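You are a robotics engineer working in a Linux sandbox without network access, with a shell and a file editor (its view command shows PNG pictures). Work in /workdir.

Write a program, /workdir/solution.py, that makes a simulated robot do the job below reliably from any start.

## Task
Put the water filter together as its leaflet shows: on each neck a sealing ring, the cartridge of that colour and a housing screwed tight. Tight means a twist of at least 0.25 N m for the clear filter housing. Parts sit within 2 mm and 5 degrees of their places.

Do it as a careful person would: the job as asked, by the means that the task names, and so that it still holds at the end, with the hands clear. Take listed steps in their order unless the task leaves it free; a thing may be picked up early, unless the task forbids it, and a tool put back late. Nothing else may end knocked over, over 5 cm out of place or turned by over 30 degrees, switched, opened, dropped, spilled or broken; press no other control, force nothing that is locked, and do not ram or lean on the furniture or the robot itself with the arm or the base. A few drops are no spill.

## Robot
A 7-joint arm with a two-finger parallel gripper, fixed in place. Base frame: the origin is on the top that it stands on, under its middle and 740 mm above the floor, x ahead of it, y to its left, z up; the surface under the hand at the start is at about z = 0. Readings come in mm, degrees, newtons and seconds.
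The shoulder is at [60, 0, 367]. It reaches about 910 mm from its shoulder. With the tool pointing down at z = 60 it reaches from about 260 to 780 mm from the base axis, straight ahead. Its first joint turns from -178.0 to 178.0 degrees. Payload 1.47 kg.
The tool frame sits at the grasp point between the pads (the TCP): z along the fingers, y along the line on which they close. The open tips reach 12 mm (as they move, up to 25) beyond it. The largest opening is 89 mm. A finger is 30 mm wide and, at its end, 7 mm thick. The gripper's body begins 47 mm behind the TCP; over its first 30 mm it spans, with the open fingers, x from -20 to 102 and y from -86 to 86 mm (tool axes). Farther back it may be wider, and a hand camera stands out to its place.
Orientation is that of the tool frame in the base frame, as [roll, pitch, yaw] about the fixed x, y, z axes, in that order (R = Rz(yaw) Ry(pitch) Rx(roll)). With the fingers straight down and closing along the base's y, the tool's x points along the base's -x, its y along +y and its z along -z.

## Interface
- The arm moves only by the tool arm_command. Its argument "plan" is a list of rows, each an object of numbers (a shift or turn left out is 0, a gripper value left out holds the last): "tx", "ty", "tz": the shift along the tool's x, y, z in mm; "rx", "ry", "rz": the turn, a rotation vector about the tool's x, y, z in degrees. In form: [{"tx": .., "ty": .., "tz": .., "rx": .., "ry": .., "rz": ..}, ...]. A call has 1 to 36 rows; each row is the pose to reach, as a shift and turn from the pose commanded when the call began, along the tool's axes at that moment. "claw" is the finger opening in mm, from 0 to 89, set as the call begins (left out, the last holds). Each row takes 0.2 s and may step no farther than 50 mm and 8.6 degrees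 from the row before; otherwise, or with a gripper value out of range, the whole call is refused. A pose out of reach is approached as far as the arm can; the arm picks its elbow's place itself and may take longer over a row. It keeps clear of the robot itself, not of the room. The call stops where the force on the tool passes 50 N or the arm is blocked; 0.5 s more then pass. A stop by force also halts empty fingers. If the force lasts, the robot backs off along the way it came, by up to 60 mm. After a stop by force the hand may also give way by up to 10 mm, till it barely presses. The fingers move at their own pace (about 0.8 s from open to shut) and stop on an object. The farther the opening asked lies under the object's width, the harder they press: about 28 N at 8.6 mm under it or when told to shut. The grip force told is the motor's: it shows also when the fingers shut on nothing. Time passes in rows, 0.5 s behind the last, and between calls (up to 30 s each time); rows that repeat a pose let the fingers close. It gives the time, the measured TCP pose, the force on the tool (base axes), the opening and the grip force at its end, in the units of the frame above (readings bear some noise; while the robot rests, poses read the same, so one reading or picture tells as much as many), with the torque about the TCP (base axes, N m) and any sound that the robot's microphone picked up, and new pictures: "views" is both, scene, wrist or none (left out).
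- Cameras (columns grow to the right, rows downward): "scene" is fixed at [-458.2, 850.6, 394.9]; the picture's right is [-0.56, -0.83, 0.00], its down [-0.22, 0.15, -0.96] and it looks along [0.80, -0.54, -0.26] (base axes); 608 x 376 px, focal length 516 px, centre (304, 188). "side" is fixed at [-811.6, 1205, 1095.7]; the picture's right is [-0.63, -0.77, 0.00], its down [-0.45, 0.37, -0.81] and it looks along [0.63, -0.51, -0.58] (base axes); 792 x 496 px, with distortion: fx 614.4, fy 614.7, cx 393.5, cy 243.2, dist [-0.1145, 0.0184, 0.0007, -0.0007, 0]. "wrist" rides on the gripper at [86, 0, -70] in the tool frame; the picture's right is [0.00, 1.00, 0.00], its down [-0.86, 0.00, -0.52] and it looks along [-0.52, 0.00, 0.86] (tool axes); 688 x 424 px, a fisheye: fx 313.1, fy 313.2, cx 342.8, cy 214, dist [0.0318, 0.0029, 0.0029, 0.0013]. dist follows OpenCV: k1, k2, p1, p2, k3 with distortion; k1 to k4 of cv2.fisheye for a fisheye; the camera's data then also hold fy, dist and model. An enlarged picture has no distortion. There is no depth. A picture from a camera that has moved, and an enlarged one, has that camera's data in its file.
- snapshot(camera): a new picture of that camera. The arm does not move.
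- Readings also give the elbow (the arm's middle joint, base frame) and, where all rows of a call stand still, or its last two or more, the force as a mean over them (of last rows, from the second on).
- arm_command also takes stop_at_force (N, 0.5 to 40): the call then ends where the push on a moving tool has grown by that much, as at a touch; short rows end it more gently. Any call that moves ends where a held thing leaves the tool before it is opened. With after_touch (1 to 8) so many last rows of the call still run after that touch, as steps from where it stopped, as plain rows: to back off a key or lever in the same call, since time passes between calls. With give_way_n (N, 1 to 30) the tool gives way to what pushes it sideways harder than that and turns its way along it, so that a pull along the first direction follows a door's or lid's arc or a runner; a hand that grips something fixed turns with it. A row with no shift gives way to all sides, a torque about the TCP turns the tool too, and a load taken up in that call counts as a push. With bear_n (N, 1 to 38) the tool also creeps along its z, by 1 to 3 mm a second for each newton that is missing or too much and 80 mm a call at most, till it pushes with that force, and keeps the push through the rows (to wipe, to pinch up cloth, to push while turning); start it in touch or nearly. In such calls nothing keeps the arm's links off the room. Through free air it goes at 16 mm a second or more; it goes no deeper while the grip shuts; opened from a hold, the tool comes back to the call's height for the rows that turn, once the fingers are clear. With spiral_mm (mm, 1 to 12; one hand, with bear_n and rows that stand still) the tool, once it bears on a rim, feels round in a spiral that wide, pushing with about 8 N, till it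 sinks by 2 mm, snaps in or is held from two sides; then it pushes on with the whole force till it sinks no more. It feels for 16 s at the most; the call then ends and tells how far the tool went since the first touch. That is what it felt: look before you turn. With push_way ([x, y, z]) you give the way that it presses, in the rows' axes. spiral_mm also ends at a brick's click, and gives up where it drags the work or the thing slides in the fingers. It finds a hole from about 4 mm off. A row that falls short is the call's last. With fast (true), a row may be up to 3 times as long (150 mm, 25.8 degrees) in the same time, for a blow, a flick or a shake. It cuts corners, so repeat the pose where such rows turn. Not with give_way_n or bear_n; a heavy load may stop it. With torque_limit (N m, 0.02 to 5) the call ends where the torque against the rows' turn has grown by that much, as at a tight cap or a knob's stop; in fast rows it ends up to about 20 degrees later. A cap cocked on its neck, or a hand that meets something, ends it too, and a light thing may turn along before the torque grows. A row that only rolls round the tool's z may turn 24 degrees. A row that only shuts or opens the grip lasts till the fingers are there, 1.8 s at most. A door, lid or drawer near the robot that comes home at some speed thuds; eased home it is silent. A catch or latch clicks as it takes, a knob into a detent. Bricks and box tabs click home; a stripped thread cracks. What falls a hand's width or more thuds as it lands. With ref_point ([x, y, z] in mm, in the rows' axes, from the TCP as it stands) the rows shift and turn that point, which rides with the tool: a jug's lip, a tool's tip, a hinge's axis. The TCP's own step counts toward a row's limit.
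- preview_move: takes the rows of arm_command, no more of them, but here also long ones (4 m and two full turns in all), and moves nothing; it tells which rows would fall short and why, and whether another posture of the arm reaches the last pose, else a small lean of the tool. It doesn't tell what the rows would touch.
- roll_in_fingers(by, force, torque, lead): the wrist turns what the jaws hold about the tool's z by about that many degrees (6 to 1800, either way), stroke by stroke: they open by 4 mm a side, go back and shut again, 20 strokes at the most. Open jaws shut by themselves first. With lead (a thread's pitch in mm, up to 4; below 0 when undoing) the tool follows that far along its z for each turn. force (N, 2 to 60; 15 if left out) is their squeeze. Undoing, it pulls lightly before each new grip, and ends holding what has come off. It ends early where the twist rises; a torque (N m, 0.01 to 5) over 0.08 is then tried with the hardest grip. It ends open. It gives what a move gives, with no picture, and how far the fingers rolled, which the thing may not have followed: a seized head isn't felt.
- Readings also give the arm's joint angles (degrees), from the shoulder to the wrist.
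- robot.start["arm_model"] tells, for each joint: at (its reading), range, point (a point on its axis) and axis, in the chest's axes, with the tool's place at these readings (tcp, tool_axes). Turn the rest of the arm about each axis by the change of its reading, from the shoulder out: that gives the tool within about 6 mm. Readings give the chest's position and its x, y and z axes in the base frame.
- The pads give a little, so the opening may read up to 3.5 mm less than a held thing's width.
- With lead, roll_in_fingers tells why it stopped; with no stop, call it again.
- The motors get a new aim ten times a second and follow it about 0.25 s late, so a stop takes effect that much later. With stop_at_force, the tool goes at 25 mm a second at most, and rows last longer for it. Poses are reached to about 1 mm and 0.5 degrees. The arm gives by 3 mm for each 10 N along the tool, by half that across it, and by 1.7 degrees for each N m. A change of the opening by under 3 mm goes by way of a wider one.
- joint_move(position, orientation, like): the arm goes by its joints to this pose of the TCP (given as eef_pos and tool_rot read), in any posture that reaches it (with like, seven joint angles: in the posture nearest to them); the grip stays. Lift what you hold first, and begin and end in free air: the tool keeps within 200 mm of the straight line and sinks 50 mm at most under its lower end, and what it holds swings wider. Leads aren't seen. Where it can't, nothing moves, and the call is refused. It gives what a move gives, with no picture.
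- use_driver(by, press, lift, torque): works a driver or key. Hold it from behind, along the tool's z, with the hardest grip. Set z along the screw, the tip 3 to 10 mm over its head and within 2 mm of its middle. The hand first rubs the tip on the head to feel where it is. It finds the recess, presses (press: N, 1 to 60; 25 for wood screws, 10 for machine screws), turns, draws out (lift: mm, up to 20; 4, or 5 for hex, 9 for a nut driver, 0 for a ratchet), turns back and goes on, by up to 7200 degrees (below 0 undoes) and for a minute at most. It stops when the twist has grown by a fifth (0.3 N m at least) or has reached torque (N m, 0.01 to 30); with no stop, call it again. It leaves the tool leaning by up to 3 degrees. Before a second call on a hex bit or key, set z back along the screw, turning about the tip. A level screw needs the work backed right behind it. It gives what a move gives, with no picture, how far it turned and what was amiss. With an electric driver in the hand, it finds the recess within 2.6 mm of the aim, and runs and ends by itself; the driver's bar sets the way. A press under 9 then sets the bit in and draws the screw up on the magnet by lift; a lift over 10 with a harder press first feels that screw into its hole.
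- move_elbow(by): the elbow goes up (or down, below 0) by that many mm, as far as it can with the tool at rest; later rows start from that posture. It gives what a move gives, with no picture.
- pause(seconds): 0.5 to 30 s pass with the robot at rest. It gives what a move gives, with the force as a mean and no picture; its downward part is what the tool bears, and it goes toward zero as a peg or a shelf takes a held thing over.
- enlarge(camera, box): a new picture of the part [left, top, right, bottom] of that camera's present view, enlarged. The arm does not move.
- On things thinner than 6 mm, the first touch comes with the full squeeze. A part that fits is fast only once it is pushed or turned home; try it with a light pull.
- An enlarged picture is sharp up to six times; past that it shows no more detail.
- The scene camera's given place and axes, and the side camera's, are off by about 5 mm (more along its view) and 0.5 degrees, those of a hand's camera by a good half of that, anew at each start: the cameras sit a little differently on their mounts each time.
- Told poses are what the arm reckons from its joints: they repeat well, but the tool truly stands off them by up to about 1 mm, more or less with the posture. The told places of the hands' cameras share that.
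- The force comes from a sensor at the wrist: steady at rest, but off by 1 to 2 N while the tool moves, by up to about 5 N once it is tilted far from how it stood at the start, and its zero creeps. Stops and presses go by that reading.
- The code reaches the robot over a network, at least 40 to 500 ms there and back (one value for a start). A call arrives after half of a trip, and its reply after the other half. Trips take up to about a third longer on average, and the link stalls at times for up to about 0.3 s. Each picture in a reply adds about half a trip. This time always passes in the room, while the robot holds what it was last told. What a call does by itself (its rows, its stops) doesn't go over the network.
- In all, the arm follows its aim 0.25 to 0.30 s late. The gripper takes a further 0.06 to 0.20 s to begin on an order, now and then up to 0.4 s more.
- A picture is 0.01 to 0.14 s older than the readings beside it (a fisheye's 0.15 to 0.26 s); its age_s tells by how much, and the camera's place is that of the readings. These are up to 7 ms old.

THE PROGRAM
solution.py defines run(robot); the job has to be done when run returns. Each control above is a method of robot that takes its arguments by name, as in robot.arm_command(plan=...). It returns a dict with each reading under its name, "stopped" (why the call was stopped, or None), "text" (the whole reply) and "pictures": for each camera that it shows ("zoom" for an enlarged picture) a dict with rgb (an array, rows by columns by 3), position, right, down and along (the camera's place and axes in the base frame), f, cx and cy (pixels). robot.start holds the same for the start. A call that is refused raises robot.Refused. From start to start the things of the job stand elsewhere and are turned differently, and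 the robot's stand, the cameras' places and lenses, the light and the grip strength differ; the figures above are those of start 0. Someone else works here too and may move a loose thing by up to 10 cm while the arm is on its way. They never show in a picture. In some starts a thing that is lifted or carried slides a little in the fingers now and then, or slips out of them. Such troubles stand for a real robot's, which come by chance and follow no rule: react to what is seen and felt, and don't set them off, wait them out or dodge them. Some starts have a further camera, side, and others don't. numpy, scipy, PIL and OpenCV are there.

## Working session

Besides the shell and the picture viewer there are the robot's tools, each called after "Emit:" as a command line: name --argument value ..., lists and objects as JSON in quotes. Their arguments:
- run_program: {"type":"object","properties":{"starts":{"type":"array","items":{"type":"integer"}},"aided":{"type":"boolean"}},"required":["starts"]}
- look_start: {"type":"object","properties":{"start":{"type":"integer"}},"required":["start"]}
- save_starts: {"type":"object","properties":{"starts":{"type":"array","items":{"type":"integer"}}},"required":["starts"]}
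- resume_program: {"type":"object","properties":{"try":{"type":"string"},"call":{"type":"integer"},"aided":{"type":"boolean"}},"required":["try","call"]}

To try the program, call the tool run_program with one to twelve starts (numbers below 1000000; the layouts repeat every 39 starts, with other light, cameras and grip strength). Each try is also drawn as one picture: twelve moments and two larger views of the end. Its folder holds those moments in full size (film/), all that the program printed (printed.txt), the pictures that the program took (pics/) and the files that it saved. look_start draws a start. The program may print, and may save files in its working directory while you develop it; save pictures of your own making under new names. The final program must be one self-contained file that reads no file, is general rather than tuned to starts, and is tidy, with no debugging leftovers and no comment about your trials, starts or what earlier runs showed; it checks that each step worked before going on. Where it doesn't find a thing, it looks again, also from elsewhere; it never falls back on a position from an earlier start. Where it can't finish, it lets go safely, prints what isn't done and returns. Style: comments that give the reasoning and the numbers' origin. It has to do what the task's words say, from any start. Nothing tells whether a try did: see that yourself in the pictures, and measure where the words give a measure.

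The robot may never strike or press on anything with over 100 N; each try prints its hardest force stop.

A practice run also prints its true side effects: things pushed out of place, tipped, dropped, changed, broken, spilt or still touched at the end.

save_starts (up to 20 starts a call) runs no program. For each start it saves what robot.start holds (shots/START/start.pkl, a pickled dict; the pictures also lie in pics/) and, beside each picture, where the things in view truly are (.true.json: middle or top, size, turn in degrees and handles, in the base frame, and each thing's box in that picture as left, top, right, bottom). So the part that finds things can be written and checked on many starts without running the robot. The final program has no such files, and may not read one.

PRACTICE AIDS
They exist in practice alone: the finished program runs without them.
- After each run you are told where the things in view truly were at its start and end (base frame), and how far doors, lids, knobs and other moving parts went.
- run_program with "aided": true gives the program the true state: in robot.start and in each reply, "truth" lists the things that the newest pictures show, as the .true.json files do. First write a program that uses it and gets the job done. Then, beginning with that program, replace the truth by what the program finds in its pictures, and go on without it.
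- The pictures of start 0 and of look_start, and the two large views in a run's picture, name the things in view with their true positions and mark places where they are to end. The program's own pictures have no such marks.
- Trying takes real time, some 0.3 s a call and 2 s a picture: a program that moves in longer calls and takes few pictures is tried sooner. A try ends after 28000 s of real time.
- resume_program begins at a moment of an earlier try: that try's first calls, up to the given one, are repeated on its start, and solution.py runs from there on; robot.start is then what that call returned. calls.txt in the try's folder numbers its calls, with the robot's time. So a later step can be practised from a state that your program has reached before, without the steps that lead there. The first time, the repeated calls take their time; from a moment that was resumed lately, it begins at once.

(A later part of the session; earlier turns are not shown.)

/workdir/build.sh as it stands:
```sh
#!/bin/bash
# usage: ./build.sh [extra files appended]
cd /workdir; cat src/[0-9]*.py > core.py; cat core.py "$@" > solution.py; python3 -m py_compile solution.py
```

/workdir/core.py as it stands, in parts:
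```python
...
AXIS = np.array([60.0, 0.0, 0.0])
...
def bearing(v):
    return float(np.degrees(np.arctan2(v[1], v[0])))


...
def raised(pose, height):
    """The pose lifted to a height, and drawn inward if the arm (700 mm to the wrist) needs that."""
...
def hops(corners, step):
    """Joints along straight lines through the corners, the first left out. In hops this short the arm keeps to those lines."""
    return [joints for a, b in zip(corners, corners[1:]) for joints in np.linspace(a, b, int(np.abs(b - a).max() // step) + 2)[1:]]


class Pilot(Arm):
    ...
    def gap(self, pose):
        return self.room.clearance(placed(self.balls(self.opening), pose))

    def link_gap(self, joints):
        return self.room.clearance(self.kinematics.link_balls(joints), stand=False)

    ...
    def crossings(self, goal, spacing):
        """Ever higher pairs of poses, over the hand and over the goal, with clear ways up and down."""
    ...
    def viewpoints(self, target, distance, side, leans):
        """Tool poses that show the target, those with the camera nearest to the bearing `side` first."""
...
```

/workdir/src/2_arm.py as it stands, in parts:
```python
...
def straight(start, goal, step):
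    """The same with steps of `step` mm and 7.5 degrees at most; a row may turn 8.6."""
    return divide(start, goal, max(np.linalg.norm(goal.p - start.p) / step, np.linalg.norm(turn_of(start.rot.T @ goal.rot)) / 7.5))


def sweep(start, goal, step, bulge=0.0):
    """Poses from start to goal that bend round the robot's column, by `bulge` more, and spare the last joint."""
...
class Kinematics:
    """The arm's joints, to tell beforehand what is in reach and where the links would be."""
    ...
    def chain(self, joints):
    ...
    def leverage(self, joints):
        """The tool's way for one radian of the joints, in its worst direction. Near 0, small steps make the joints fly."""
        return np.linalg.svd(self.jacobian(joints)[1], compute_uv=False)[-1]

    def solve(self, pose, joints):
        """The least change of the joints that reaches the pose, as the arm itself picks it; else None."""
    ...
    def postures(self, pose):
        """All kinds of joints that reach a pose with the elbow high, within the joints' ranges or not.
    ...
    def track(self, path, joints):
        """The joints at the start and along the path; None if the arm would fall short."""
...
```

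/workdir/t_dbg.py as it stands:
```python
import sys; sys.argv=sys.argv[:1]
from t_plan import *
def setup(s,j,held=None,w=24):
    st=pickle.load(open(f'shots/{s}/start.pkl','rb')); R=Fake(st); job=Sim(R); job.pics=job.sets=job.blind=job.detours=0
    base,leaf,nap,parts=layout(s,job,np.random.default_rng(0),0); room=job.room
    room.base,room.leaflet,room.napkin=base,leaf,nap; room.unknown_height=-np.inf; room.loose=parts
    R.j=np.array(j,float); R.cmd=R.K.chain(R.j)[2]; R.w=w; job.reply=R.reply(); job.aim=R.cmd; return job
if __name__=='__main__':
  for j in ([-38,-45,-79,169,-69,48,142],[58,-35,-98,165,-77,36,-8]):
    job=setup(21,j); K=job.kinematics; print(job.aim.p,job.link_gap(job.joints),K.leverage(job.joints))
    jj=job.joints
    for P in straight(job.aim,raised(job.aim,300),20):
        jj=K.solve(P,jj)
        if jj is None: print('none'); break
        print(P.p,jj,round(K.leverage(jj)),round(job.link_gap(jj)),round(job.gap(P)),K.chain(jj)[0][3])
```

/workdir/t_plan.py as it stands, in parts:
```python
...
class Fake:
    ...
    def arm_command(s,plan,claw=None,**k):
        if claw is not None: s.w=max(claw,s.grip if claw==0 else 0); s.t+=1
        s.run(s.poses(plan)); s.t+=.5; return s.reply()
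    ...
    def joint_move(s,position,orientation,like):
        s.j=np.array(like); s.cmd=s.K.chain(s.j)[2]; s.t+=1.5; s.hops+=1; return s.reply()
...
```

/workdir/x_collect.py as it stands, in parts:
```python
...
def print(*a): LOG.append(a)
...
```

View /workdir/shots/13/pics/000_scene.png

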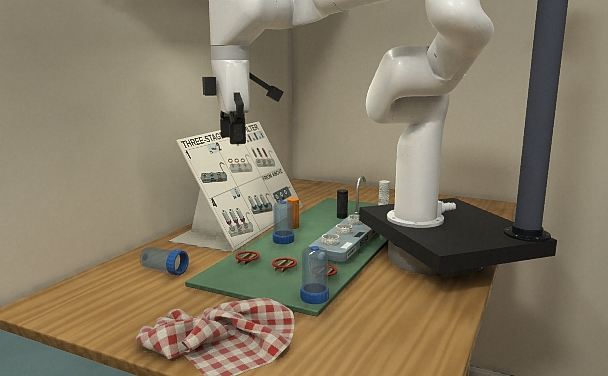

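View /workdir/start0/pics/000_side.png

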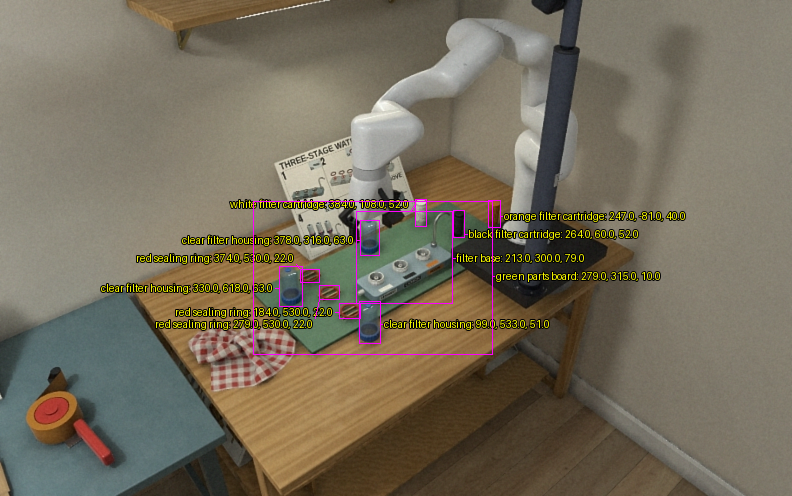

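```bash
cd /workdir && ls shots/*/pics/000_side.png | tr '\n' ' '; head -c 600 x_model.py; sed -n 1,25p runs/023_start12/log.txt | cut -c1-150
```

```text
shots/0/pics/000_side.png shots/1/pics/000_side.png shots/10/pics/000_side.png shots/11/pics/000_side.png shots/12/pics/000_side.png shots/13/pics/000_side.png shots/14/pics/000_side.png shots/15/pics/000_side.png shots/16/pics/000_side.png shots/17/pics/000_side.png shots/18/pics/000_side.png shots/19/pics/000_side.png shots/2/pics/000_side.png shots/20/pics/000_side.png shots/21/pics/000_side.png shots/22/pics/000_side.png shots/23/pics/000_side.png shots/24/pics/000_side.png shots/25/pics/000_side.png shots/26/pics/000_side.png shots/27/pics/000_side.png shots/28/pics/000_side.png shots/29/pics/000_side.png shots/3/pics/000_side.png shots/30/pics/000_side.png shots/31/pics/000_side.png shots/32/pics/000_side.png shots/33/pics/000_side.png shots/34/pics/000_side.png shots/35/pics/000_side.png shots/36/pics/000_side.png shots/37/pics/000_side.png shots/38/pics/000_side.png shots/4/pics/000_side.png shots/5/pics/000_side.png shots/6/pics/000_side.png shots/7/pics/000_side.png shots/8/pics/000_side.png shots/9/pics/000_side.png 
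_MODEL = {'arm_model': {'at': [-42.09, -5.92, 15.94, 127.54, 1.99, 58.0, 152.84], 'range': [[-175.0, 175.0], [-116.0, 118.0], [-175.0, 175.0], [-3.0, 181.0], [-175.0, 175.0], [-95.0, 178.0], [-175.0, 175.0]], 'point': [[60.0, 0.0, 0.0], [60.0, 0.0, 0.0], [37.6, 20.3, 291.5], [84.5, -2.7, 296.7], [380.7, -152.3, 181.8], [380.7, -152.3, 181.8], [448.6, -187.2, 85.1]], 'axis': [[0.0, 0.0, 1.0], [0.6703, 0.7421, 0.0], [-0.0765, 0.0691, 0.9947], [0.4419, 0.8966, -0.0283], [0.7553, -0.3889, -0.5274], [0.4584, 0.8887, 0.0011], [0.0031, -0.0003, -1.0]], 'slides': [False, False, False, False, False, F   0     0    0 >survey ()
   3     8    8  travel  -> P[352.4 155.6 314.6]/y28.0/l20 | P[352.2 155.6 314.8]/y27.9/l20 w88.8 F [0.  0.3 0. ] J [ 22. -44.   7. 162.   7.  42.  -5
   4     8   12  pic snapshot
   6    11   15  travel  -> P[530.3  -8.6 314.6]/y-1.0/l20 | P[530.6  -8.9 314.5]/y-1.0/l20 w88.8 F [0.1 0.3 0. ] J [  2. -11.  -3. 138.  -1.  33.   0
   7    11   17  pic snapshot
   9    14   20  travel  -> P[ 336.2 -144.1  314.6]/y-27.5/l20 | P[ 336.1 -143.8  314.3]/y-27.4/l20 w88.8 F [ 0.1  0.  -0.1] J [-19. -50.  -9. 165. -1
  10    14   22  pic snapshot
  12    16   25  travel  -> P[273.3 -26.5 314.9]/y-7.1/l5 | P[274.2 -26.5 315.2]/y-7.3/l5 w88.8 F [-0.1  0.3 -0.1] J [ -4. -62.  -2. 164.  -2.  72.   
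  13    16   27  pic snapshot
  15    18   32  joint_move [363.5 -35.7 346.5] [ -4. -36.  -3. 146.  -2.  67.   3.] [-4.  0. -1.] None None None
  16    20   35  joint_move [473.5 -46.7 325.6] [ -3. -10.  -3. 128.  -0.  62.   3.] [-1. -2. -1.] None None None
  17    21   36  joint_move [ 365.9 -281.3  325.5] [-42. -10.  -1. 128.   0.  62.  -6.] [-2.  1. -1.] None None None
  18    23   38  joint_move [ 144.5 -406.8  325.6] [-76. -10.  -2. 128.  -1.  62. -13.] [-1.  2.  0.] None None None
  18    25   39  !travel Refused('it found no way there; nothing moved')
  18    25   39 !survey Refused('it found no way there; nothing moved')
  18    25   39 >let_go ()
  19    28   42 >survey ()
  21    31   46  travel  -> P[-103.6 -334.8  314.6]/y-116.0/l20 | P[-104.4 -335.1  313.6]/y-116.2/l20 w88.8 F [ 0.1  0.3 -0.2] J [-100.  -33.  -16.  1
  22    31   49  pic snapshot
  24    33   52  travel  -> P[  21.8 -472.9  314.6]/y-94.6/l20 | P[  21.5 -473.4  314. ]/y-94.7/l20 w88.8 F [-0.1  0.4 -0.1] J [-84. -10. -11. 137.  -
  25    33   53  pic snapshot
  27    36   56  travel  -> P[ 181.6 -341.8  314.6]/y-70.4/l20 | P[ 181.2 -342.   314.2]/y-70.5/l20 w88.8 F [ 0.2  0.1 -0.1] J [-71. -35.   0. 157.   
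  28    36   59  pic snapshot
  30    38   62  travel  -> P[ 111.9 -286.7  314.9]/y-79.7/l5 | P[ 111.4 -286.1  314.9]/y-79.6/l5 w88.8 F [0.  0.2 0. ] J [-86. -41.   6. 155.   5.  6
  31    38   63  pic snapshot
```

```bash
cd /workdir && cat > x_jm.py <<'EOF'

def run(robot):
    np.set_printoptions(suppress=True, precision=0, linewidth=200)
    K = Kinematics(_MODEL); J = [np.array(robot.start['joint angles'])]
    def jm(j, like=True):
        j = np.array(j, float); P = K.chain(j)[2]
        try:
            r = robot.joint_move(position=P.p.tolist(), orientation=Rotation.from_matrix(P.rot).as_euler('xyz', degrees=True).tolist(), **({'like': j.tolist()} if like else {}))
            J[0] = np.array(r['joint angles']); return '%2.0f' % np.abs(J[0] - j).max()
        except robot.Refused as e:
            return ' x'
    robot.arm_command(plan=[{}], claw=88.)
    print([jm(j) for j in ([-76,-24,0,146,-45,30,10], [-76,-24,0,146,-90,-2,48], [-100,-32,30,139,-121,-47,106], [-108,-41,31,138,-160,-79,105])])
    for name, b in (('A', [-108,-41,31,138,-160,-79,105]), ('B', [-116,-35,39,150,-89,-25,39])):
        for k, j1 in enumerate((-108, -130, -150, -130, -90, -65, -90)):
            sev = (150, 105, 66, 20, -40, -90, -150)[::1 if k % 2 == 0 else -1]
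            out = [jm([j1] + b[1:6] + [s]) for s in sev][::1 if k % 2 == 0 else -1]
            print(name, j1, ' '.join(out), J[0])
EOF
./build.sh x_model.py x_jm.py
```

```text
(no output)
```

Emit:
resume_program --try "023_start12" --call 18

```text
start 12: the program ran to its end; ended at 216 s after 103 calls; force stops 0; side effects: none; picture: runs/027_start12/film.png
truly, at the start (base frame, mm): red sealing ring middle [293.0, 32.0, 22.0], turned 45.0 degrees; white filter cartridge middle [172.0, -343.0, 52.0], turned -85.0 degrees; red sealing ring middle [360.0, -35.0, 22.0], turned 45.0 degrees; black filter cartridge middle [-38.0, -377.0, 52.0], turned -146.0 degrees; red sealing ring middle [427.0, -102.0, 22.0], turned 45.0 degrees; orange filter cartridge middle [105.0, -462.0, 52.0], turned 69.0 degrees; clear filter housing middle [483.0, -36.0, 63.0], turned 75.0 degrees; clear filter housing middle [390.0, 61.0, 63.0], turned -141.0 degrees; clear filter housing middle [310.0, 181.0, 51.0], turned -15.0 degrees; filter leaflet middle [368.0, -406.0, 133.0], turned -136.0 degrees; green parts board middle [208.0, -187.0, 10.0], turned -135.0 degrees; filter base middle [151.0, -150.0, 79.0], turned -135.0 degrees
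truly, at the end (base frame, mm): red sealing ring middle [293.0, 32.0, 22.0], turned 45.0 degrees; white filter cartridge middle [172.0, -343.0, 52.0], turned -85.0 degrees; red sealing ring middle [360.0, -35.0, 22.0], turned 45.0 degrees; black filter cartridge middle [-38.0, -377.0, 52.0], turned -146.0 degrees; red sealing ring middle [427.0, -102.0, 22.0], turned 45.0 degrees; orange filter cartridge middle [105.0, -462.0, 52.0], turned 69.0 degrees; clear filter housing middle [483.0, -36.0, 63.0], turned 75.0 degrees; clear filter housing middle [390.0, 61.0, 63.0], turned -141.0 degrees; clear filter housing middle [310.0, 181.0, 51.0], turned -15.0 degrees; filter leaflet middle [368.0, -406.0, 133.0], turned -136.0 degrees; green parts board middle [208.0, -187.0, 10.0], turned -135.0 degrees
[' 0', ' 3', ' 2', ' 1']
A -108  0  1  2  3  4  3  6 [-102.  -38.   28.  138. -162.  -78. -145.]
A -130  0  1  1  3  4  5  7 [-130.  -41.   31.  138. -160.  -79.  150.]
A -150  1  3  2  3  6  4  8 [-142.  -38.   28.  138. -163.  -77. -144.]
A -130  1  0  2  3  4  6  5 [-131.  -41.   31.  138. -160.  -79.  150.]
A -90  1  0  1  2  4  0  x [ -90.  -41.   31.  138. -160.  -79.  -90.]
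A -65  1  0  1  1  2  4  1 [ -66.  -41.   32.  138. -160.  -79.  149.]
A -90  1  1  2  3  4  0  1 [ -89.  -40.   30.  138. -160.  -79. -149.]
B -108  4  5  5  1  5  5  5 [-103.  -33.   35.  150.  -89.  -22. -151.]
B -130  7  6  3  5  2  6  6 [-123.  -32.   34.  150.  -90.  -21.  148.]
B -150  6  6  7  6  6  8  7 [-143.  -32.   34.  150.  -89.  -20. -152.]
B -130  6  6  3  6  2  6  2 [-124.  -32.   34.  150.  -91.  -21.  150.]
B -90  4  5  6  5  5  6  4 [ -86.  -33.   36.  150.  -91.  -22. -149.]
B -65  5  4  4  4  4  4  3 [-60. -33.  35. 150. -89. -22. 149.]
B -90  5  6  5  4  5  4  5 [ -85.  -33.   35.  150.  -89.  -22. -152.]
```

```bash
cd /workdir && sed -n 36,58p runs/026_start13/log.txt | cut -c1-170; cat > x_jm.py <<'EOF'

def run(robot):
    np.set_printoptions(suppress=True, precision=0, linewidth=200)
    K = Kinematics(robot.start); J = [np.array(robot.start['joint angles'])]
    print(J[0])
    def jm(j, like=True):
        j = np.array(j, float); P = K.chain(j)[2]
        for n in range(3):
            try:
                r = robot.joint_move(position=P.p.tolist(), orientation=Rotation.from_matrix(P.rot).as_euler('xyz', degrees=True).tolist(), **({'like': j.tolist()} if like else {}))
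                J[0] = np.array(r['joint angles']); return 'x' * n + '%.0f' % np.abs(J[0] - j).max()
            except robot.Refused as e:
                pass
        return 'XXX'
    print([jm(j) for j in ([-110,-41,32,138,-159,-80,66], [-117,-45,34,139,-156,-82,89], [-100,-44,39,139,-153,-78,20], [-100,-44,39,139,-153,-78,-40], [-99,-38,49,145,-148,-65,-39])])
    for name, b in (('A', [-108,-41,31,138,-160,-79,105]), ('B', [-116,-35,39,159,-89,-25,39])):
        for k, j1 in enumerate((-108, -130, -90, -65)):
            sev = (150, 105, 66, 20, -40, -90, -150)[::1 if k % 2 == 0 else -1]
            out = [jm([j1] + b[1:6] + [s]) for s in sev][::1 if k % 2 == 0 else -1]
            print(name, j1, ' '.join(out), J[0])
EOF
sed -i 's/K = Kinematics(robot.start)/K = Kinematics(robot.start if "arm_model" in robot.start and False else _MODEL)/' x_jm.py; ./build.sh x_model.py x_jm.py
```

```text
  44    63  101  joint_move [ 174.  -131.   379.2] [-108.  -41.   31.  138. -160.  -79.  105.] [-3.  3. -1.] None None None
  44    65  101  REFUSED joint_move it found no way there; nothing moved [-110.  -41.   32.  138. -159.  -80.   66.] [ 175. -132.  379.]
  46    67  106  joint_move [ 326.5 -272.7  392.3] [-106.  -32.   30.  139. -121.  -47.  106.] [  0. -14.   7.] None None None
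  47    68  108  joint_move [ 310.5 -434.4  440.2] [-107.  -25.   31.  142.  -77.  -17.  102.] [-14. -12.  12.] None None None
  48    70  109  joint_move [ 174.1 -488.1  362. ] [-107.  -18.   30.  143.  -41.   14.  106.] [-9.  4. -3.] None None None
  49    72  111  joint_move [ 131.  -363.5  221.2] [-104.  -10.   27.  145.   -1.   45.  106.] [2. 6. 0.] None None None
  50    73  112  joint_move [ 158.1 -356.4  219. ] [-103.   -9.   31.  145.   -1.   45.   62.] [-1.  6.  2.] None None None
  51    75  114  joint_move [ 184.8 -347.5  216.8] [-102.   -9.   35.  145.   -1.   45.   17.] [ 1.  7. -2.] None None None
  52    77  116  joint_move [ 210.8 -335.5  214.3] [-101.   -9.   38.  145.   -1.   45.  -27.] [ 1.  4. -1.] None None None
  53    78  118  joint_move [ 234.7 -322.4  212.2] [-99.  -9.  41. 145.  -2.  45. -71.] [-2.  6.  0.] None None None
  54    80  119  joint_move [ 253.4 -393.5  245.1] [-104.  -11.   46.  148.  -40.   25.  -71.] [-8.  7. -4.] None None None
  55    82  121  joint_move [ 320.2 -358.4  245.7] [-100.  -12.   42.  151.  -82.    5.  -70.] [-5. -5.  2.] None None None
  56    83  123  joint_move [ 313.8 -239.7  200.7] [-104.  -16.   47.  154. -120.  -16.  -70.] [ 2. -4.  1.] None None None
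  57    85  124  joint_move [ 180.9 -134.5  179.4] [-108.  -19.   48.  158. -156.  -37.  -76.] [ 1.  6. -1.] None None None
  58    87  126  travel  -> P[ 180.7 -134.6  179.3]/y175.7/l0 | P[ 181.  -134.6  179.4]/y175.8/l0 w88.8 F [ 0.4 -0.1 -0.3] J [-109.  -18.   50.  157. -157.  -37.  -75.] N
  59    87  128  pic enlarge
  59    87  128  fit_mount  -> (P[-1.5 -0.9  4.8]/y0.0/l0, P[ 176.2 -134.5    0.1]/y-135.2/l0, 0.95)
  59    87  129  read_labels  -> (white, black, orange)
  59    87  130  find_parts  -> ((ring@[ 428.  -102.8   21.1]/[-3.  2. 57.], 0.83), (ring@[360.9 -34.8  20.3]/[ 0.  1. 57.], 0.80), (ring@[293.9  33.   20.9]/[ 1. -2. 57.
  59    87  131  find_parts  -> ((housing@[ 612.  -137.2   21.2]/[ 40. -40.  -8.], 0.87), (housing@[350.9 129.4  58.4]/[-2.  1. 57.], 0.78), (housing@[ 313.2 -197.8   57.
  59    87  132  find_parts  -> ((white@[ -70.5 -394.5   54.3]/[-1.  0. 57.], 0.88))
  59    87  132  find_parts  -> ((black@[  95.9 -333.7   56.9]/[ 1. -1. 57.], 0.80))
  59    87  132  find_parts  -> ((orange@[ 256.2 -294.4   51. ]/[-2. -2. 57.], 0.80))
```

Emit:
resume_program --try "026_start13" --call 44

```text
start 13: the program ran to its end; ended at 168 s after 71 calls; force stops 0; side effects: none; picture: runs/028_start13/film.png
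truly, at the start (base frame, mm): red sealing ring middle [293.0, 32.0, 22.0], turned 45.0 degrees; white filter cartridge middle [-71.0, -395.0, 52.0], turned -125.0 degrees; red sealing ring middle [360.0, -35.0, 22.0], turned 45.0 degrees; black filter cartridge middle [95.0, -334.0, 52.0], turned 52.0 degrees; red sealing ring middle [427.0, -102.0, 22.0], turned 45.0 degrees; orange filter cartridge middle [256.0, -293.0, 52.0], turned -53.0 degrees; clear filter housing middle [350.0, 128.0, 63.0], turned -114.0 degrees; clear filter housing middle [611.0, -133.0, 25.0], turned -133.0 degrees; clear filter housing middle [312.0, -198.0, 63.0], turned -33.0 degrees; green parts board middle [208.0, -187.0, 10.0], turned -135.0 degrees; filter leaflet middle [370.0, -409.0, 133.0], turned -132.0 degrees; red napkin middle [560.0, 189.0, 15.0], its own corners [[622.0, 182.0, 1.0], [623.0, 106.0, 1.0], [456.0, 153.0, 6.0], [575.0, 319.0, 1.0]], 35% lying open; filter base middle [151.0, -150.0, 79.0], turned -135.0 degrees
truly, at the end (base frame, mm): red sealing ring middle [293.0, 32.0, 22.0], turned 45.0 degrees; white filter cartridge middle [-71.0, -395.0, 52.0], turned -125.0 degrees; red sealing ring middle [360.0, -35.0, 22.0], turned 45.0 degrees; black filter cartridge middle [95.0, -334.0, 52.0], turned 52.0 degrees; red sealing ring middle [427.0, -102.0, 22.0], turned 45.0 degrees; orange filter cartridge middle [256.0, -293.0, 52.0], turned -53.0 degrees; clear filter housing middle [350.0, 128.0, 63.0], turned -114.0 degrees; clear filter housing middle [611.0, -133.0, 25.0], turned -133.0 degrees; clear filter housing middle [312.0, -198.0, 63.0], turned -33.0 degrees; red napkin middle [560.0, 189.0, 15.0], its own corners [[622.0, 182.0, 1.0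], [623.0, 106.0, 1.0], [456.0, 153.0, 6.0], [575.0, 319.0, 1.0]], 35% lying open; green parts board middle [208.0, -187.0, 10.0], turned -135.0 degrees; filter base middle [151.0, -150.0, 79.0], turned -135.0 degrees; filter leaflet middle [370.0, -409.0, 133.0], turned -132.0 degrees
[-108.  -41.   31.  138. -160.  -79.  105.]
['XXX', 'XXX', '3', 'XXX', 'XXX']
A -108 0 1 2 3 3 2 7 [-101.  -38.   28.  138. -162.  -78. -145.]
A -130 0 1 2 3 4 6 7 [-130.  -41.   31.  138. -160.  -79.  150.]
A -90 1 1 2 2 4 XXX 2 [ -92.  -42.   32.  138. -159.  -79. -152.]
A -65 1 0 1 1 2 3 5 [ -66.  -42.   32.  138. -160.  -79.  149.]
B -108 5 5 6 6 2 5 5 [-103.  -33.   35.  159.  -90.  -22. -151.]
B -130 4 6 6 6 6 7 6 [-126.  -33.   36.  159.  -89.  -23.  149.]
B -90 4 5 5 4 4 4 5 [ -85.  -33.   35.  159.  -90.  -21. -151.]
B -65 4 5 4 5 4 3 2 [-61. -33.  36. 159. -89. -22. 149.]
```

```bash
cd /workdir && cat > x_jm.py <<'EOF'

def run(robot):
    np.set_printoptions(suppress=True, precision=0, linewidth=200)
    K = Kinematics(_MODEL); J = [np.array(robot.start['joint angles'])]; rng = np.random.default_rng(0)
    def jm(j, spread=2.0, n=8):
        j = np.array(j, float)
        for k in range(n):
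            g = j + (rng.uniform(-spread, spread, 7) if k else 0); P = K.chain(g)[2]
            try:
                r = robot.joint_move(position=P.p.tolist(), orientation=Rotation.from_matrix(P.rot).as_euler('xyz', degrees=True).tolist(), like=g.tolist())
                J[0] = np.array(r['joint angles']); return 'x' * k + '%.0f' % np.abs(J[0] - g).max()
            except robot.Refused as e:
                pass
        return 'X' * n
    G = [[-110,-41,32,138,-159,-80,66], [-117,-45,34,139,-156,-82,89], [-100,-44,39,139,-153,-78,-40], [-99,-38,49,145,-148,-65,-39], [-119,-40,39,156,-105,-39,-81], [-109,-32,29,157,-76,-15,21],
         [-116,-35,39,159,-89,-25,39], [-134,-32,62,157,-88,-21,80], [-132,-39,55,151,-102,-31,83], [-134,-47,62,165,-129,-56,141], [-125,-34,57,162,-139,-46,155], [-141,-59,65,166,-121,-66,147], [-147,-73,68,168,-115,-78,154],
         [-140,-50,54,155,-84,-37,120], [-110,-25,40,145,-30,20,40], [-74,-40,10,153,30,63,-50], [-77,-49,26,155,22,67,-20], [-77,-65,30,173,29,70,-24], [-81,-67,23,162,21,84,-24]]
    for g in G:
        print(g, [jm(h) for h in hops([J[0], np.array(g, float)], 45.0)], J[0])
EOF
./build.sh x_model.py x_jm.py
```

```text
(no output)
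```

Emit:
resume_program --try "026_start13" --call 44

```text
start 13: the program ran to its end; ended at 104 s after 81 calls; force stops 0; side effects: none; picture: runs/029_start13/film.png
truly, at the start (base frame, mm): red sealing ring middle [293.0, 32.0, 22.0], turned 45.0 degrees; white filter cartridge middle [-71.0, -395.0, 52.0], turned -125.0 degrees; red sealing ring middle [360.0, -35.0, 22.0], turned 45.0 degrees; black filter cartridge middle [95.0, -334.0, 52.0], turned 52.0 degrees; red sealing ring middle [427.0, -102.0, 22.0], turned 45.0 degrees; orange filter cartridge middle [256.0, -293.0, 52.0], turned -53.0 degrees; clear filter housing middle [350.0, 128.0, 63.0], turned -114.0 degrees; clear filter housing middle [611.0, -133.0, 25.0], turned -133.0 degrees; clear filter housing middle [312.0, -198.0, 63.0], turned -33.0 degrees; green parts board middle [208.0, -187.0, 10.0], turned -135.0 degrees; filter leaflet middle [370.0, -409.0, 133.0], turned -132.0 degrees; red napkin middle [560.0, 189.0, 15.0], its own corners [[622.0, 182.0, 1.0], [623.0, 106.0, 1.0], [456.0, 153.0, 6.0], [575.0, 319.0, 1.0]], 35% lying open; filter base middle [151.0, -150.0, 79.0], turned -135.0 degrees
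truly, at the end (base frame, mm): red sealing ring middle [293.0, 32.0, 22.0], turned 45.0 degrees; white filter cartridge middle [-71.0, -395.0, 52.0], turned -125.0 degrees; red sealing ring middle [360.0, -35.0, 22.0], turned 45.0 degrees; black filter cartridge middle [95.0, -334.0, 52.0], turned 52.0 degrees; red sealing ring middle [427.0, -102.0, 22.0], turned 45.0 degrees; orange filter cartridge middle [256.0, -293.0, 52.0], turned -53.0 degrees; clear filter housing middle [350.0, 128.0, 63.0], turned -114.0 degrees; clear filter housing middle [611.0, -133.0, 25.0], turned -133.0 degrees; clear filter housing middle [312.0, -198.0, 63.0], turned -33.0 degrees; filter base middle [151.0, -150.0, 79.0], turned -135.0 degrees; green parts board middle [208.0, -187.0, 10.0], turned -135.0 degrees; filter leaflet middle [370.0, -409.0, 133.0], turned -132.0 degrees
[-110, -41, 32, 138, -159, -80, 66] ['x2'] [-108.  -41.   29.  136. -158.  -78.   68.]
[-117, -45, 34, 139, -156, -82, 89] ['XXXXXXXX'] [-108.  -41.   29.  136. -158.  -78.   68.]
[-100, -44, 39, 139, -153, -78, -40] ['2', '3', 'x4'] [ -96.  -41.   36.  137. -155.  -78.  -38.]
[-99, -38, 49, 145, -148, -65, -39] ['XXXXXXXX'] [ -96.  -41.   36.  137. -155.  -78.  -38.]
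[-119, -40, 39, 156, -105, -39, -81] ['4', '4'] [-115.  -37.   36.  155. -108.  -36.  -79.]
[-109, -32, 29, 157, -76, -15, 21] ['1', '3', '1'] [-109.  -32.   29.  157.  -75.  -15.   21.]
[-116, -35, 39, 159, -89, -25, 39] ['6'] [-122.  -38.   43.  159.  -88.  -29.   40.]
[-134, -32, 62, 157, -88, -21, 80] ['5'] [-129.  -28.   58.  157.  -90.  -16.   80.]
[-132, -39, 55, 151, -102, -31, 83] ['2'] [-130.  -37.   54.  151. -104.  -29.   84.]
[-134, -47, 62, 165, -129, -56, 141] ['1', 'xxxxxxx1'] [-134.  -45.   63.  164. -128.  -57.  141.]
[-125, -34, 57, 162, -139, -46, 155] ['xxxx1'] [-127.  -34.   58.  161. -138.  -45.  154.]
[-141, -59, 65, 166, -121, -66, 147] ['xxxxxx2'] [-138.  -56.   65.  164. -122.  -65.  150.]
[-147, -73, 68, 168, -115, -78, 154] ['xxx4'] [-145.  -68.   69.  166. -115.  -75.  155.]
[-140, -50, 54, 155, -84, -37, 120] ['4'] [-143.  -52.   56.  154.  -84.  -40.  121.]
[-110, -25, 40, 145, -30, 20, 40] ['3', '2'] [-108.  -24.   39.  145.  -32.   20.   42.]
[-74, -40, 10, 153, 30, 63, -50] ['0', '3', 'x3'] [-69. -39.   7. 153.  30.  60. -48.]
[-77, -49, 26, 155, 22, 67, -20] ['XXXXXXXX'] [-69. -39.   7. 153.  30.  60. -48.]
[-77, -65, 30, 173, 29, 70, -24] ['XXXXXXXX'] [-69. -39.   7. 153.  30.  60. -48.]
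[-81, -67, 23, 162, 21, 84, -24] ['xx4'] [-79. -68.  21. 161.  20.  81. -21.]
```

```bash
cd /workdir && export OMP_NUM_THREADS=1 OPENBLAS_NUM_THREADS=1 && cat ed.py && ./build.sh && timeout 400 python3 t_plan.py -v 5 2>&1 | cut -c1-200 | head -50
```

```text
def sub(p, pairs):
    s=open(p).read()
    for a,b in pairs:
        assert s.count(a)==1,(p,a[:60],s.count(a))
        s=s.replace(a,b)
    open(p,'w').write(s)
def between(p,a,b,new):
    s=open(p).read(); i=s.index(a); j=s.index(b,i) if b else len(s); open(p,'w').write(s[:i]+new+s[j:])
fit ring 0
   took ring [ 530. -184.   22.] angle 0 [-31.  35.   8. 123. -11.  23.  76.]
fit ring 1
   took ring [ 530. -279.   22.] angle 0 [-42.  40.  10. 113. -14.  28.  68.]
fit ring 2
     travel face None hops 0 [-107.   14.   66.  150.  -28.   27. -106.] 4.1s
     travel face None hops 0 [-107.   14.   66.  150.  -28.   27. -106.] 5.3s
fit white 0
     travel face [  97. -460.  136.] hops 3 [-81.  15.  -3. 138. -46.  20. -87.] 1.5s
     travel take None hops 0 [-84.  23.  -5. 119.   3.  43.  -2.] 0.0s
   took white [  72. -486.   16.] angle 105 [-106.   37.   20.  132.   45.   -2.  -45.]
   set white [  -5. -504.   16.] [-49.  29.   0.] [-47.  51. -48. 109.  32.  47.  99.]
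     travel take None hops 0 [-72.  27. -25. 116.  10.  42. -65.] 0.0s
   took white [  -5. -504.   16.] angle -45 [-113.   44.   -2.  116.   76.   48. -151.]
     travel set_down [ -19. -493.   87.] hops 2 [ -57.   45.  -30.  144.   17.  -40. -149.] 1.3s
   set white [ -25. -504.   40.] [ 0.  0. 57.] [ -52.   41.  -30.  151.   21.  -41. -150.]
   took white [ -25. -504.   40.] angle 0 [-43.  61. -62. 113.  69.  56.   3.]
fit black 1
   took black [ 278. -331.   52.] angle 0 [  8.  37. -58. 139.  60.  36. -28.]
     travel carry_to [ 330. -219.  148.] hops 3 [-39.  -2.   0. 154.  -0.  28. -84.] 2.7s
fit orange 2
   took orange [ 346. -356.   52.] angle 0 [-38.  25. -12. 131.  12.  25.  36.]
fit housing 0
   took housing [ 610. -197.   63.] angle 0 [-22.  40.   3. 100.  -3.  40.  47.]
fit housing 1
   took housing [ 644. -279.   63.] angle 0 [-34.  52.  12.  79. -13.  50. -38.]
fit housing 2
     travel take None hops 0 [-14.  74. -26.  45.  -1.  47.  61.] 0.0s
   took housing [ 752. -460.   25.] angle -45 [-36.  81.   1.  59. -12.  -5.  10.]
   set housing [ 415. -364.   63.] [ 0.  0. 57.] [-125.   59.   67.  148.   25.  -25.   85.]
   took housing [ 415. -364.   63.] angle 0 [-87.  38.  42. 117. -41.  40. -17.]
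5 0 t531 calls 184 pics 55 sets 3 blind 2 detours 3 hops 8 lev 21 jump 13 short 0 cpu 26  FAIL[ring 2: the camera can't get to the ring (array([ 530., -374.,   22.]), array([ 0.,  0., 57.]), 601)]
```

```bash
cd /workdir && export OMP_NUM_THREADS=1 OPENBLAS_NUM_THREADS=1 && cat > t_x.py <<'EOF'
from t_dbg import *
job=setup(5,[-107,14,66,150,-28,27,-106]); K=job.kinematics
print(job.aim.p, job.gap(job.aim), job.link_gap(job.joints), K.leverage(job.joints))
jj=job.joints
for P in straight(job.aim,raised(job.aim,300),20):
    jj=K.solve(P,jj); print(P.p,jj,round(K.leverage(jj)),round(job.link_gap(jj)),round(job.gap(P)),K.chain(jj)[0][3])
t=np.array([530,-374,22.])
for side in bearing(t-AXIS)+np.array([-50,50]):
    vs=list(job.viewpoints(t,210,side,(0,15,-15,30,-30,45))); print(len(vs))
    for g in vs[:5]:
        ps=list(job.postures(g,[])); print(g.p,round(g.yaw),len(ps),ps[:1], len(list(job.crossings(g,15.))))
        for first,last in itertools.islice(job.crossings(g,15.),3):
            path=straight(job.aim,first,45)+sweep(first,last,45)+straight(last,g,45); tr=K.track(path,job.joints)
            print('   ',first.p,last.p,round(min(job.gap(p) for p in sweep(first,last,20))),None if tr is None else (tr[-1],round(min(map(K.leverage,tr))),round(min(map(job.link_gap,tr)))))
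EOF
python3 t_x.py
```

```text
[ 352. -216.  126.] 44.59814488354762 127.52708865957118 44.06209600645588
[ 352. -216.  145.] [-119.    9.   80.  151.  -18.   29. -113.] 25 142 64 [ 78. -73. 655.]
[ 352. -216.  164.] [-142.    9.  104.  150.  -15.   33. -116.] 31 152 83 [ 66. -60. 659.]
[ 352. -216.  184.] [-149.   14.  111.  149.  -21.   38. -110.] 48 142 103 [ 38. -70. 655.]
[ 352. -216.  203.] [-153.   19.  115.  148.  -24.   43. -108.] 59 133 122 [ 17. -75. 652.]
[ 352. -216.  223.] [-156.   22.  119.  147.  -26.   48. -106.] 67 124 141 [ -0. -78. 648.]
[ 352. -216.  242.] [-157.   25.  122.  145.  -27.   52. -105.] 74 123 161 [-14. -79. 644.]
[ 352. -216.  261.] [-159.   28.  125.  143.  -27.   56. -105.] 79 122 177 [-26. -80. 641.]
[ 352. -216.  281.] [-159.   29.  127.  141.  -27.   60. -104.] 83 113 193 [-35. -80. 638.]
[ 352. -216.  300.] [-160.   31.  129.  139.  -26.   64. -104.] 86 109 210 [-42. -81. 635.]
109
[ 529. -367.  147.] -84 9 [array([-38.,  36.,   0.,  97.,   0.,  47.,  45.])] 17
    [ 352. -216.  150.] [ 529. -367.  150.] 69 (array([-54.,  38.,  18.,  96., -15.,  48.,  55.]), 19, 72)
    [ 352. -216.  165.] [ 529. -367.  165.] 84 (array([-172.,  -59.,  117.,   93.,   57.,   66.,   14.]), 28, 128)
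    [ 352. -216.  180.] [ 529. -367.  180.] 98 None
[ 531. -367.  147.] -99 9 [array([-38.,  37.,   0.,  96.,   0.,  47.,  61.])] 17
    [ 352. -216.  150.] [ 531. -367.  150.] 69 (array([-52.,  38.,  16.,  96., -13.,  48.,  69.]), 19, 75)
    [ 352. -216.  165.] [ 531. -367.  165.] 84 (array([-171.,  -60.,  116.,   92.,   58.,   67.,   28.]), 27, 128)
    [ 352. -216.  180.] [ 531. -367.  180.] 99 None
[ 527. -367.  147.] -69 9 [array([-38.,  36.,   0.,  97.,   0.,  47.,  30.])] 17
    [ 352. -216.  150.] [ 527. -367.  150.] 69 (array([-55.,  38.,  21.,  96., -17.,  48.,  41.]), 19, 69)
    [ 352. -216.  165.] [ 527. -367.  165.] 84 None
    [ 352. -216.  180.] [ 527. -367.  180.] 99 None
[ 533. -367.  147.] -114 9 [array([-38.,  37.,   0.,  96.,   0.,  47.,  76.])] 17
    [ 352. -216.  150.] [ 533. -367.  150.] 69 (array([-50.,  38.,  14.,  95., -12.,  48.,  83.]), 19, 78)
    [ 352. -216.  165.] [ 533. -367.  165.] 84 (array([-171.,  -62.,  115.,   92.,   60.,   68.,   43.]), 27, 128)
    [ 352. -216.  180.] [ 533. -367.  180.] 99 (array([-172.,  -60.,  116.,   92.,   58.,   67.,   44.]), 18, 128)
[ 526. -335.  141.] -84 17 [array([-14.,  31., -20., 114.,  -3.,  28.,  56.])] 17
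    [ 352. -216.  150.] [ 526. -335.  150.] 67 (array([-48.,  31.,  16., 112., -36.,  34.,  78.]), 19, 96)
    [ 352. -216.  165.] [ 526. -335.  165.] 82 (array([-156.,  -57.,  116.,  109.,   57.,   44.,   17.]), 28, 128)
    [ 352. -216.  180.] [ 526. -335.  180.] 95 (array([-158.,  -53.,  119.,  110.,   52.,   41.,   20.]), 18, 128)
109
[ 523. -375.  147.] 6 9 [array([-39.,  36.,   0.,  97.,   0.,  47., -46.])] 17
    [ 352. -216.  150.] [ 523. -375.  150.] 69 (array([-64.,  41.,  30.,  96., -25.,  50., -30.]), 19, 60)
    [ 352. -216.  165.] [ 523. -375.  165.] 84 None
    [ 352. -216.  180.] [ 523. -375.  180.] 99 None
[ 523. -377.  147.] 21 9 [array([-39.,  37.,   0.,  96.,   0.,  47., -61.])] 17
    [ 352. -216.  150.] [ 523. -377.  150.] 69 (array([-65.,  42.,  31.,  95., -26.,  51., -45.]), 19, 62)
    [ 352. -216.  165.] [ 523. -377.  165.] 84 None
    [ 352. -216.  180.] [ 523. -377.  180.] 97 None
[ 523. -373.  147.] -9 9 [array([-39.,  36.,   0.,  97.,   0.,  47., -30.])] 17
    [ 352. -216.  150.] [ 523. -373.  150.] 69 (array([-62.,  40.,  28.,  96., -24.,  50., -16.]), 19, 62)
    [ 352. -216.  165.] [ 523. -373.  165.] 84 None
    [ 352. -216.  180.] [ 523. -373.  180.] 99 None
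[ 524. -378.  147.] 36 9 [array([-39.,  37.,   0.,  96.,   0.,  47., -76.])] 17
    [ 352. -216.  150.] [ 524. -378.  150.] 69 (array([-66.,  43.,  33.,  94., -28.,  52., -58.]), 19, 63)
    [ 352. -216.  165.] [ 524. -378.  165.] 84 None
    [ 352. -216.  180.] [ 524. -378.  180.] 96 None
[ 491. -378.  141.] 6 16 [array([-63.,  31.,  20., 114.,   3.,  28., -56.])] 17
    [ 352. -216.  150.] [ 491. -378.  150.] 69 (array([-78.,  35.,  35., 113., -15.,  29., -43.]), 19, 60)
    [ 352. -216.  165.] [ 491. -378.  165.] 82 None
    [ 352. -216.  180.] [ 491. -378.  180.] 91 None
```

```bash
cd /workdir && grep -n -v -E "joint_move|pic |find_" runs/026_start13/log.txt | awk '$2>=247 && $2<=470' | cut -c1-210 | head -70
```

```text
266: 247   352  639   fit_part  -> (white@[237.  -74.6  79.8]/[-0.  0. 57.], 0.95)
267: 247   352  639  sits_home  -> True
268: 247   352  639 >fit (black, 1)
269: 247   352  639  >examine (black@[  96.1 -334.    55.1]/[ 0.  1. 57.])
270: 249   356  643   travel  -> P[ 100.7 -328.3  179.8]/y-128.8/l0 | P[ 101.7 -329.   179.5]/y-128.7/l0 w44.4 F [0.7 0.2 0.3] J [ 34. -63. -89. 133. 111. -73. -67.] None
275: 255   364  653   travel  -> P[  88.9 -332.9  179.8]/y-8.8/l0 | P[  89.2 -333.1  180. ]/y-9.0/l0 w44.4 F [0.9 0.1 0.3] J [-82. -10.  -3. 156.  -1.  35. -75.] None
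277: 256   364  655   measure_part (black@[  94.7 -334.6   51.4]/[ 0.  0. 57.], 0.98)
278: 256   364  655   bore_shade  -> (1.00, 0.01)
279: 256   364  655   bore_shade  -> (1.00, 0.01)
280: 256   364  655  >take (black@[  94.7 -334.6   51.4]/[ 0.  0. 57.])
281: 258   367  659   travel  -> P[  94.8 -334.5  133.1]/y-39.1/l0 | P[  94.7 -334.4  132.9]/y-38.8/l0 w44.4 F [0.8 0.1 0.4] J [-83.  -1.  -1. 156.  -1.  24. -45.] None
283: 259   367  660   fit_part  -> (black@[  94.5 -334.6   51.5]/[-0.  0. 57.], 0.98)
284: 261   371  666   feel (P[  94.6 -334.6   83.2]/y-39.1/l0) -> False | P[  94.5 -334.6   83. ]/y-39.3/l0 w44.4 F [0.9 0.  0.6] J [-82.  11.  -2. 156.   0.  13. -45.] None
285: 262   373  668   claw (0.00) -> None | P[  94.5 -334.5   83.1]/y-39.3/l0 w32.0 F [1.  0.3 1. ] J [-82.  11.  -2. 156.   0.  13. -45.] None
286: 262   373  668  take  -> True
287: 262   373  668  >place (1)
360: 335   487  883   !travel Trouble('the black cartridge slipped out of the fingers')
361: 335   487  883  !place Trouble('the black cartridge slipped out of the fingers')
362: 335   487  883 !fit Trouble('the black cartridge slipped out of the fingers')
363: 335   487  883 >let_go ()
364: 336   487  884  STOP stopped in row 2: the held thing left the tool; the commanded pose is now the measured one
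365: 336   488  884 >survey ()
366: 338   490  888  travel  -> P[-104.3 -340.1  314.6]/y-115.8/l20 | P[-104.7 -338.8  313.7]/y-115.8/l20 w0.0 F [1.  0.2 0.2] J [-132.  -32.   16.  155.   14.   37.  -11.] None
367: 339   492  889  claw (89.00) -> None | P[-104.6 -338.8  313.6]/y-115.7/l20 w88.8 F [1.1 0.3 0.2] J [-132.  -32.   16.  155.   14.   37.  -11.] None
369: 342   495  893  travel  -> P[  22.3 -477.1  314.6]/y-94.5/l20 | P[  22.  -476.8  314.5]/y-94.6/l20 w88.8 F [0.5 0.3 0.3] J [-122.  -11.   27.  136.    9.   34.   -7.] None
371: 345   497  897  travel  -> P[ 181.3 -344.8  314.6]/y-70.6/l20 | P[ 180.7 -344.4  313.8]/y-70.5/l20 w88.8 F [0.3 0.1 0.2] J [-100.  -38.   29.  156.   28.   42.  -21.] None
373: 348   500  900  travel  -> P[ 110.1 -290.4  314.9]/y-80.2/l5 | P[ 110.4 -290.3  314.3]/y-80.3/l5 w88.8 F [0.8 0.1 0.6] J [-108.  -43.   24.  154.   19.   63.  -17.] None
375: 351   503  906  travel  -> P[340.9 -71.5 293.7]/y-23.1/l10 | P[340.7 -71.4 294.1]/y-23.0/l10 w88.8 F [0.9 0.  0.2] J [-73. -42.  50. 144.  29.  79. -20.] None
377: 354   506  911  travel  -> P[ 407.4 -184.3  314.9]/y-27.9/l5 | P[ 407.1 -184.9  315.1]/y-28.2/l5 w88.8 F [0.6 0.2 0.5] J [-86. -29.  52. 137.  28.  60. -22.] None
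379: 357   508  916  travel  -> P[527.   -8.7 314.6]/y-1.1/l20 | P[526.9  -8.6 314.3]/y-1.1/l20 w88.8 F [0.3 0.  0.6] J [-70. -29.  65. 136.  42.  42. -30.] None
384: 363   516  926  travel  -> P[420.9 193.1 314.9]/y28.1/l5 | P[420.7 192.8 314.7]/y28.0/l5 w88.8 F [ 0.8 -0.1  0.5] J [ 28. -14.   1. 135.   0.  54.  -0.] None
392: 364   516  932 >fit (black, 1)
393: 364   516  932  >examine (black@[  68.9 -348.4   27.7]/[-40.  41.  -1.])
394: 366   524  942   travel  -> P[  94.9 -373.   147.4]/y-43.5/l20 | P[  96.5 -374.3  148.8]/y-43.5/l20 w88.8 F [1.1 0.2 0.1] J [-27.  20. -52. 134.   5.  51. -40.] None
396: 369   531  951   travel  -> P[  66.3 -346.   152.5]/y136.5/l5 | P[  66.7 -345.2  151.9]/y136.5/l5 w88.8 F [0.6 0.1 0.3] J [ 11.  26. -95. 154.  53.  37.  94.] None
398: 370   531  953   measure_part (black@[  69.3 -348.7   27.3]/[-40.  41.  -0.], 1.00)
399: 370   531  953   bore_shade  -> (-1.00, 1.12)
400: 370   531  953   bore_shade  -> None
401: 370   531  953  >take (black@[  69.3 -348.7   27.3]/[-40.  41.  -0.])
402: 371   533  954   claw (44.00) -> None | P[  66.8 -345.4  151.8]/y136.6/l5 w44.0 F [0.7 0.1 0.6] J [ 11.  26. -95. 154.  53.  37.  94.] None
403: 371   533  954   travel  -> None | P[  66.8 -345.4  151.8]/y136.6/l5 w44.0 F [0.7 0.1 0.6] J [ 11.  26. -95. 154.  53.  37.  94.] None
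404: 371   533  954  take  -> False
405: 371   533  954  >take (black@[  69.3 -348.7   27.3]/[-40.  41.  -0.])
406: 373   536  958   travel  -> P[  69.3 -348.6   92. ]/y133.8/l0 | P[  68.8 -348.4   91.4]/y133.8/l0 w44.0 F [ 1.  -0.2  0.7] J [-14.  31. -65. 149.  61.  32.  94.] None
408: 374   536  960   fit_part  -> (black@[  69.6 -348.8   27.4]/[-40.  41.  -0.], 0.99)
409: 376   541  966   feel (P[  69.6 -348.8   42.1]/y133.8/l0) -> False | P[  70.1 -348.9   42.2]/y133.8/l0 w44.0 F [0.8 0.2 0.6] J [-25.  39. -51. 145.  75.  30.  85.] None
410: 377   542  968   claw (0.00) -> None | P[  70.  -348.7   42.3]/y133.8/l0 w31.2 F [0.5 0.  1.1] J [-25.  39. -51. 145.  75.  30.  85.] None
411: 377   542  968  take  -> True
412: 377   542  968  >set_down ()
413: 379   544  970   travel  -> P[  85.4 -374.9   62.9]/y150.0/l0 | P[  85.4 -375.1   62.7]/y149.9/l0 w31.2 F [ 0.6  0.3 -0.2] J [-24.  37. -54. 142.  65.  32.  78.] None
415: 380   544  972   fit_part  -> (black@[  85.5 -375.2   47.7]/[-49.  29.  -0.], 0.97)
416: 380   544  972   held black@[ 0.2  0.  14.9]/[57.  0.  0.] => black@[-0.2 -0.  15. ]/[57.  0.  0.]
417: 382   548  976   feel (P[  85.2 -374.8   28.3]/y149.9/l0) -> True | P[  84.8 -374.9   42.2]/y149.9/l0 w31.2 F [0.8 0.5 1.3] J [-27.  40. -49. 140.  70.  31.  74.] stopped in row 7: the force on the tool ch
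418: 382   548  976   >release ()
419: 383   549  978    claw (44.00) -> None | P[  84.7 -374.9   42.2]/y149.9/l0 w44.0 F [0.8 0.2 0.5] J [-27.  40. -49. 140.  70.  31.  74.] None
420: 384   551  979   release  -> black@[  84.9 -375.    27.2]/[-49.  29.  -0.]
421: 384   551  979  set_down  -> black@[  84.9 -375.    27.2]/[-49.  29.  -0.]
422: 384   551  979  >examine (black@[  84.9 -375.    27.2]/[-49.  29.  -0.])
423: 386   554  982   travel  -> P[  52.8 -359.2  146.9]/y153.8/l20 | P[  54.1 -359.6  146.9]/y154.0/l20 w44.0 F [0.1 0.1 0.6] J [   7.    2. -103.  154.   47.   28.   68.] None
425: 389   561  990   travel  -> P[ 117.  -390.7  146.9]/y-26.2/l20 | P[ 116.9 -390.5  147.1]/y-26.0/l20 w44.0 F [1.1 0.3 0.2] J [-23.  22. -52. 133.   2.  47. -51.] None
427: 390   561  991   measure_part (black@[  84.6 -375.    27.6]/[-49.  29.   0.], 1.00)
428: 390   561  991   bore_shade  -> (1.00, -0.02)
429: 390   561  991   bore_shade  -> (-1.00, 0.75)
430: 390   561  991  >take (black@[  84.6 -375.    27.6]/[-49.  29.   0.])
431: 390   561  991   travel  -> None | P[ 116.9 -390.5  147.1]/y-26.0/l20 w44.0 F [1.1 0.3 0.2] J [-23.  22. -52. 133.   2.  47. -51.] None
432: 390   561  991  take  -> False
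433: 390   561  991  >take (black@[  84.6 -375.    27.6]/[-49.  29.   0.])
434: 392   565  997   travel  -> P[  53.8 -369.6   89.8]/y-35.0/l27 | P[  54.6 -369.9   89.1]/y-34.8/l26 w44.0 F [-0.1 -0.1  0.8] J [ -56.   22.  -43.  143.   70.   45. -127.] None
436: 393   565  998   fit_part  -> (black@[  84.8 -375.1   27.6]/[-50.  29.   0.], 0.94)
437: 395   570 1003   feel (P[  76.1 -373.6   45.2]/y-35.0/l27) -> False | P[  76.3 -373.8   45.8]/y-34.8/l27 w44.0 F [-0.2  0.   0.5] J [ -59.   31.  -36.  140.   82.   45. -133.] None
```

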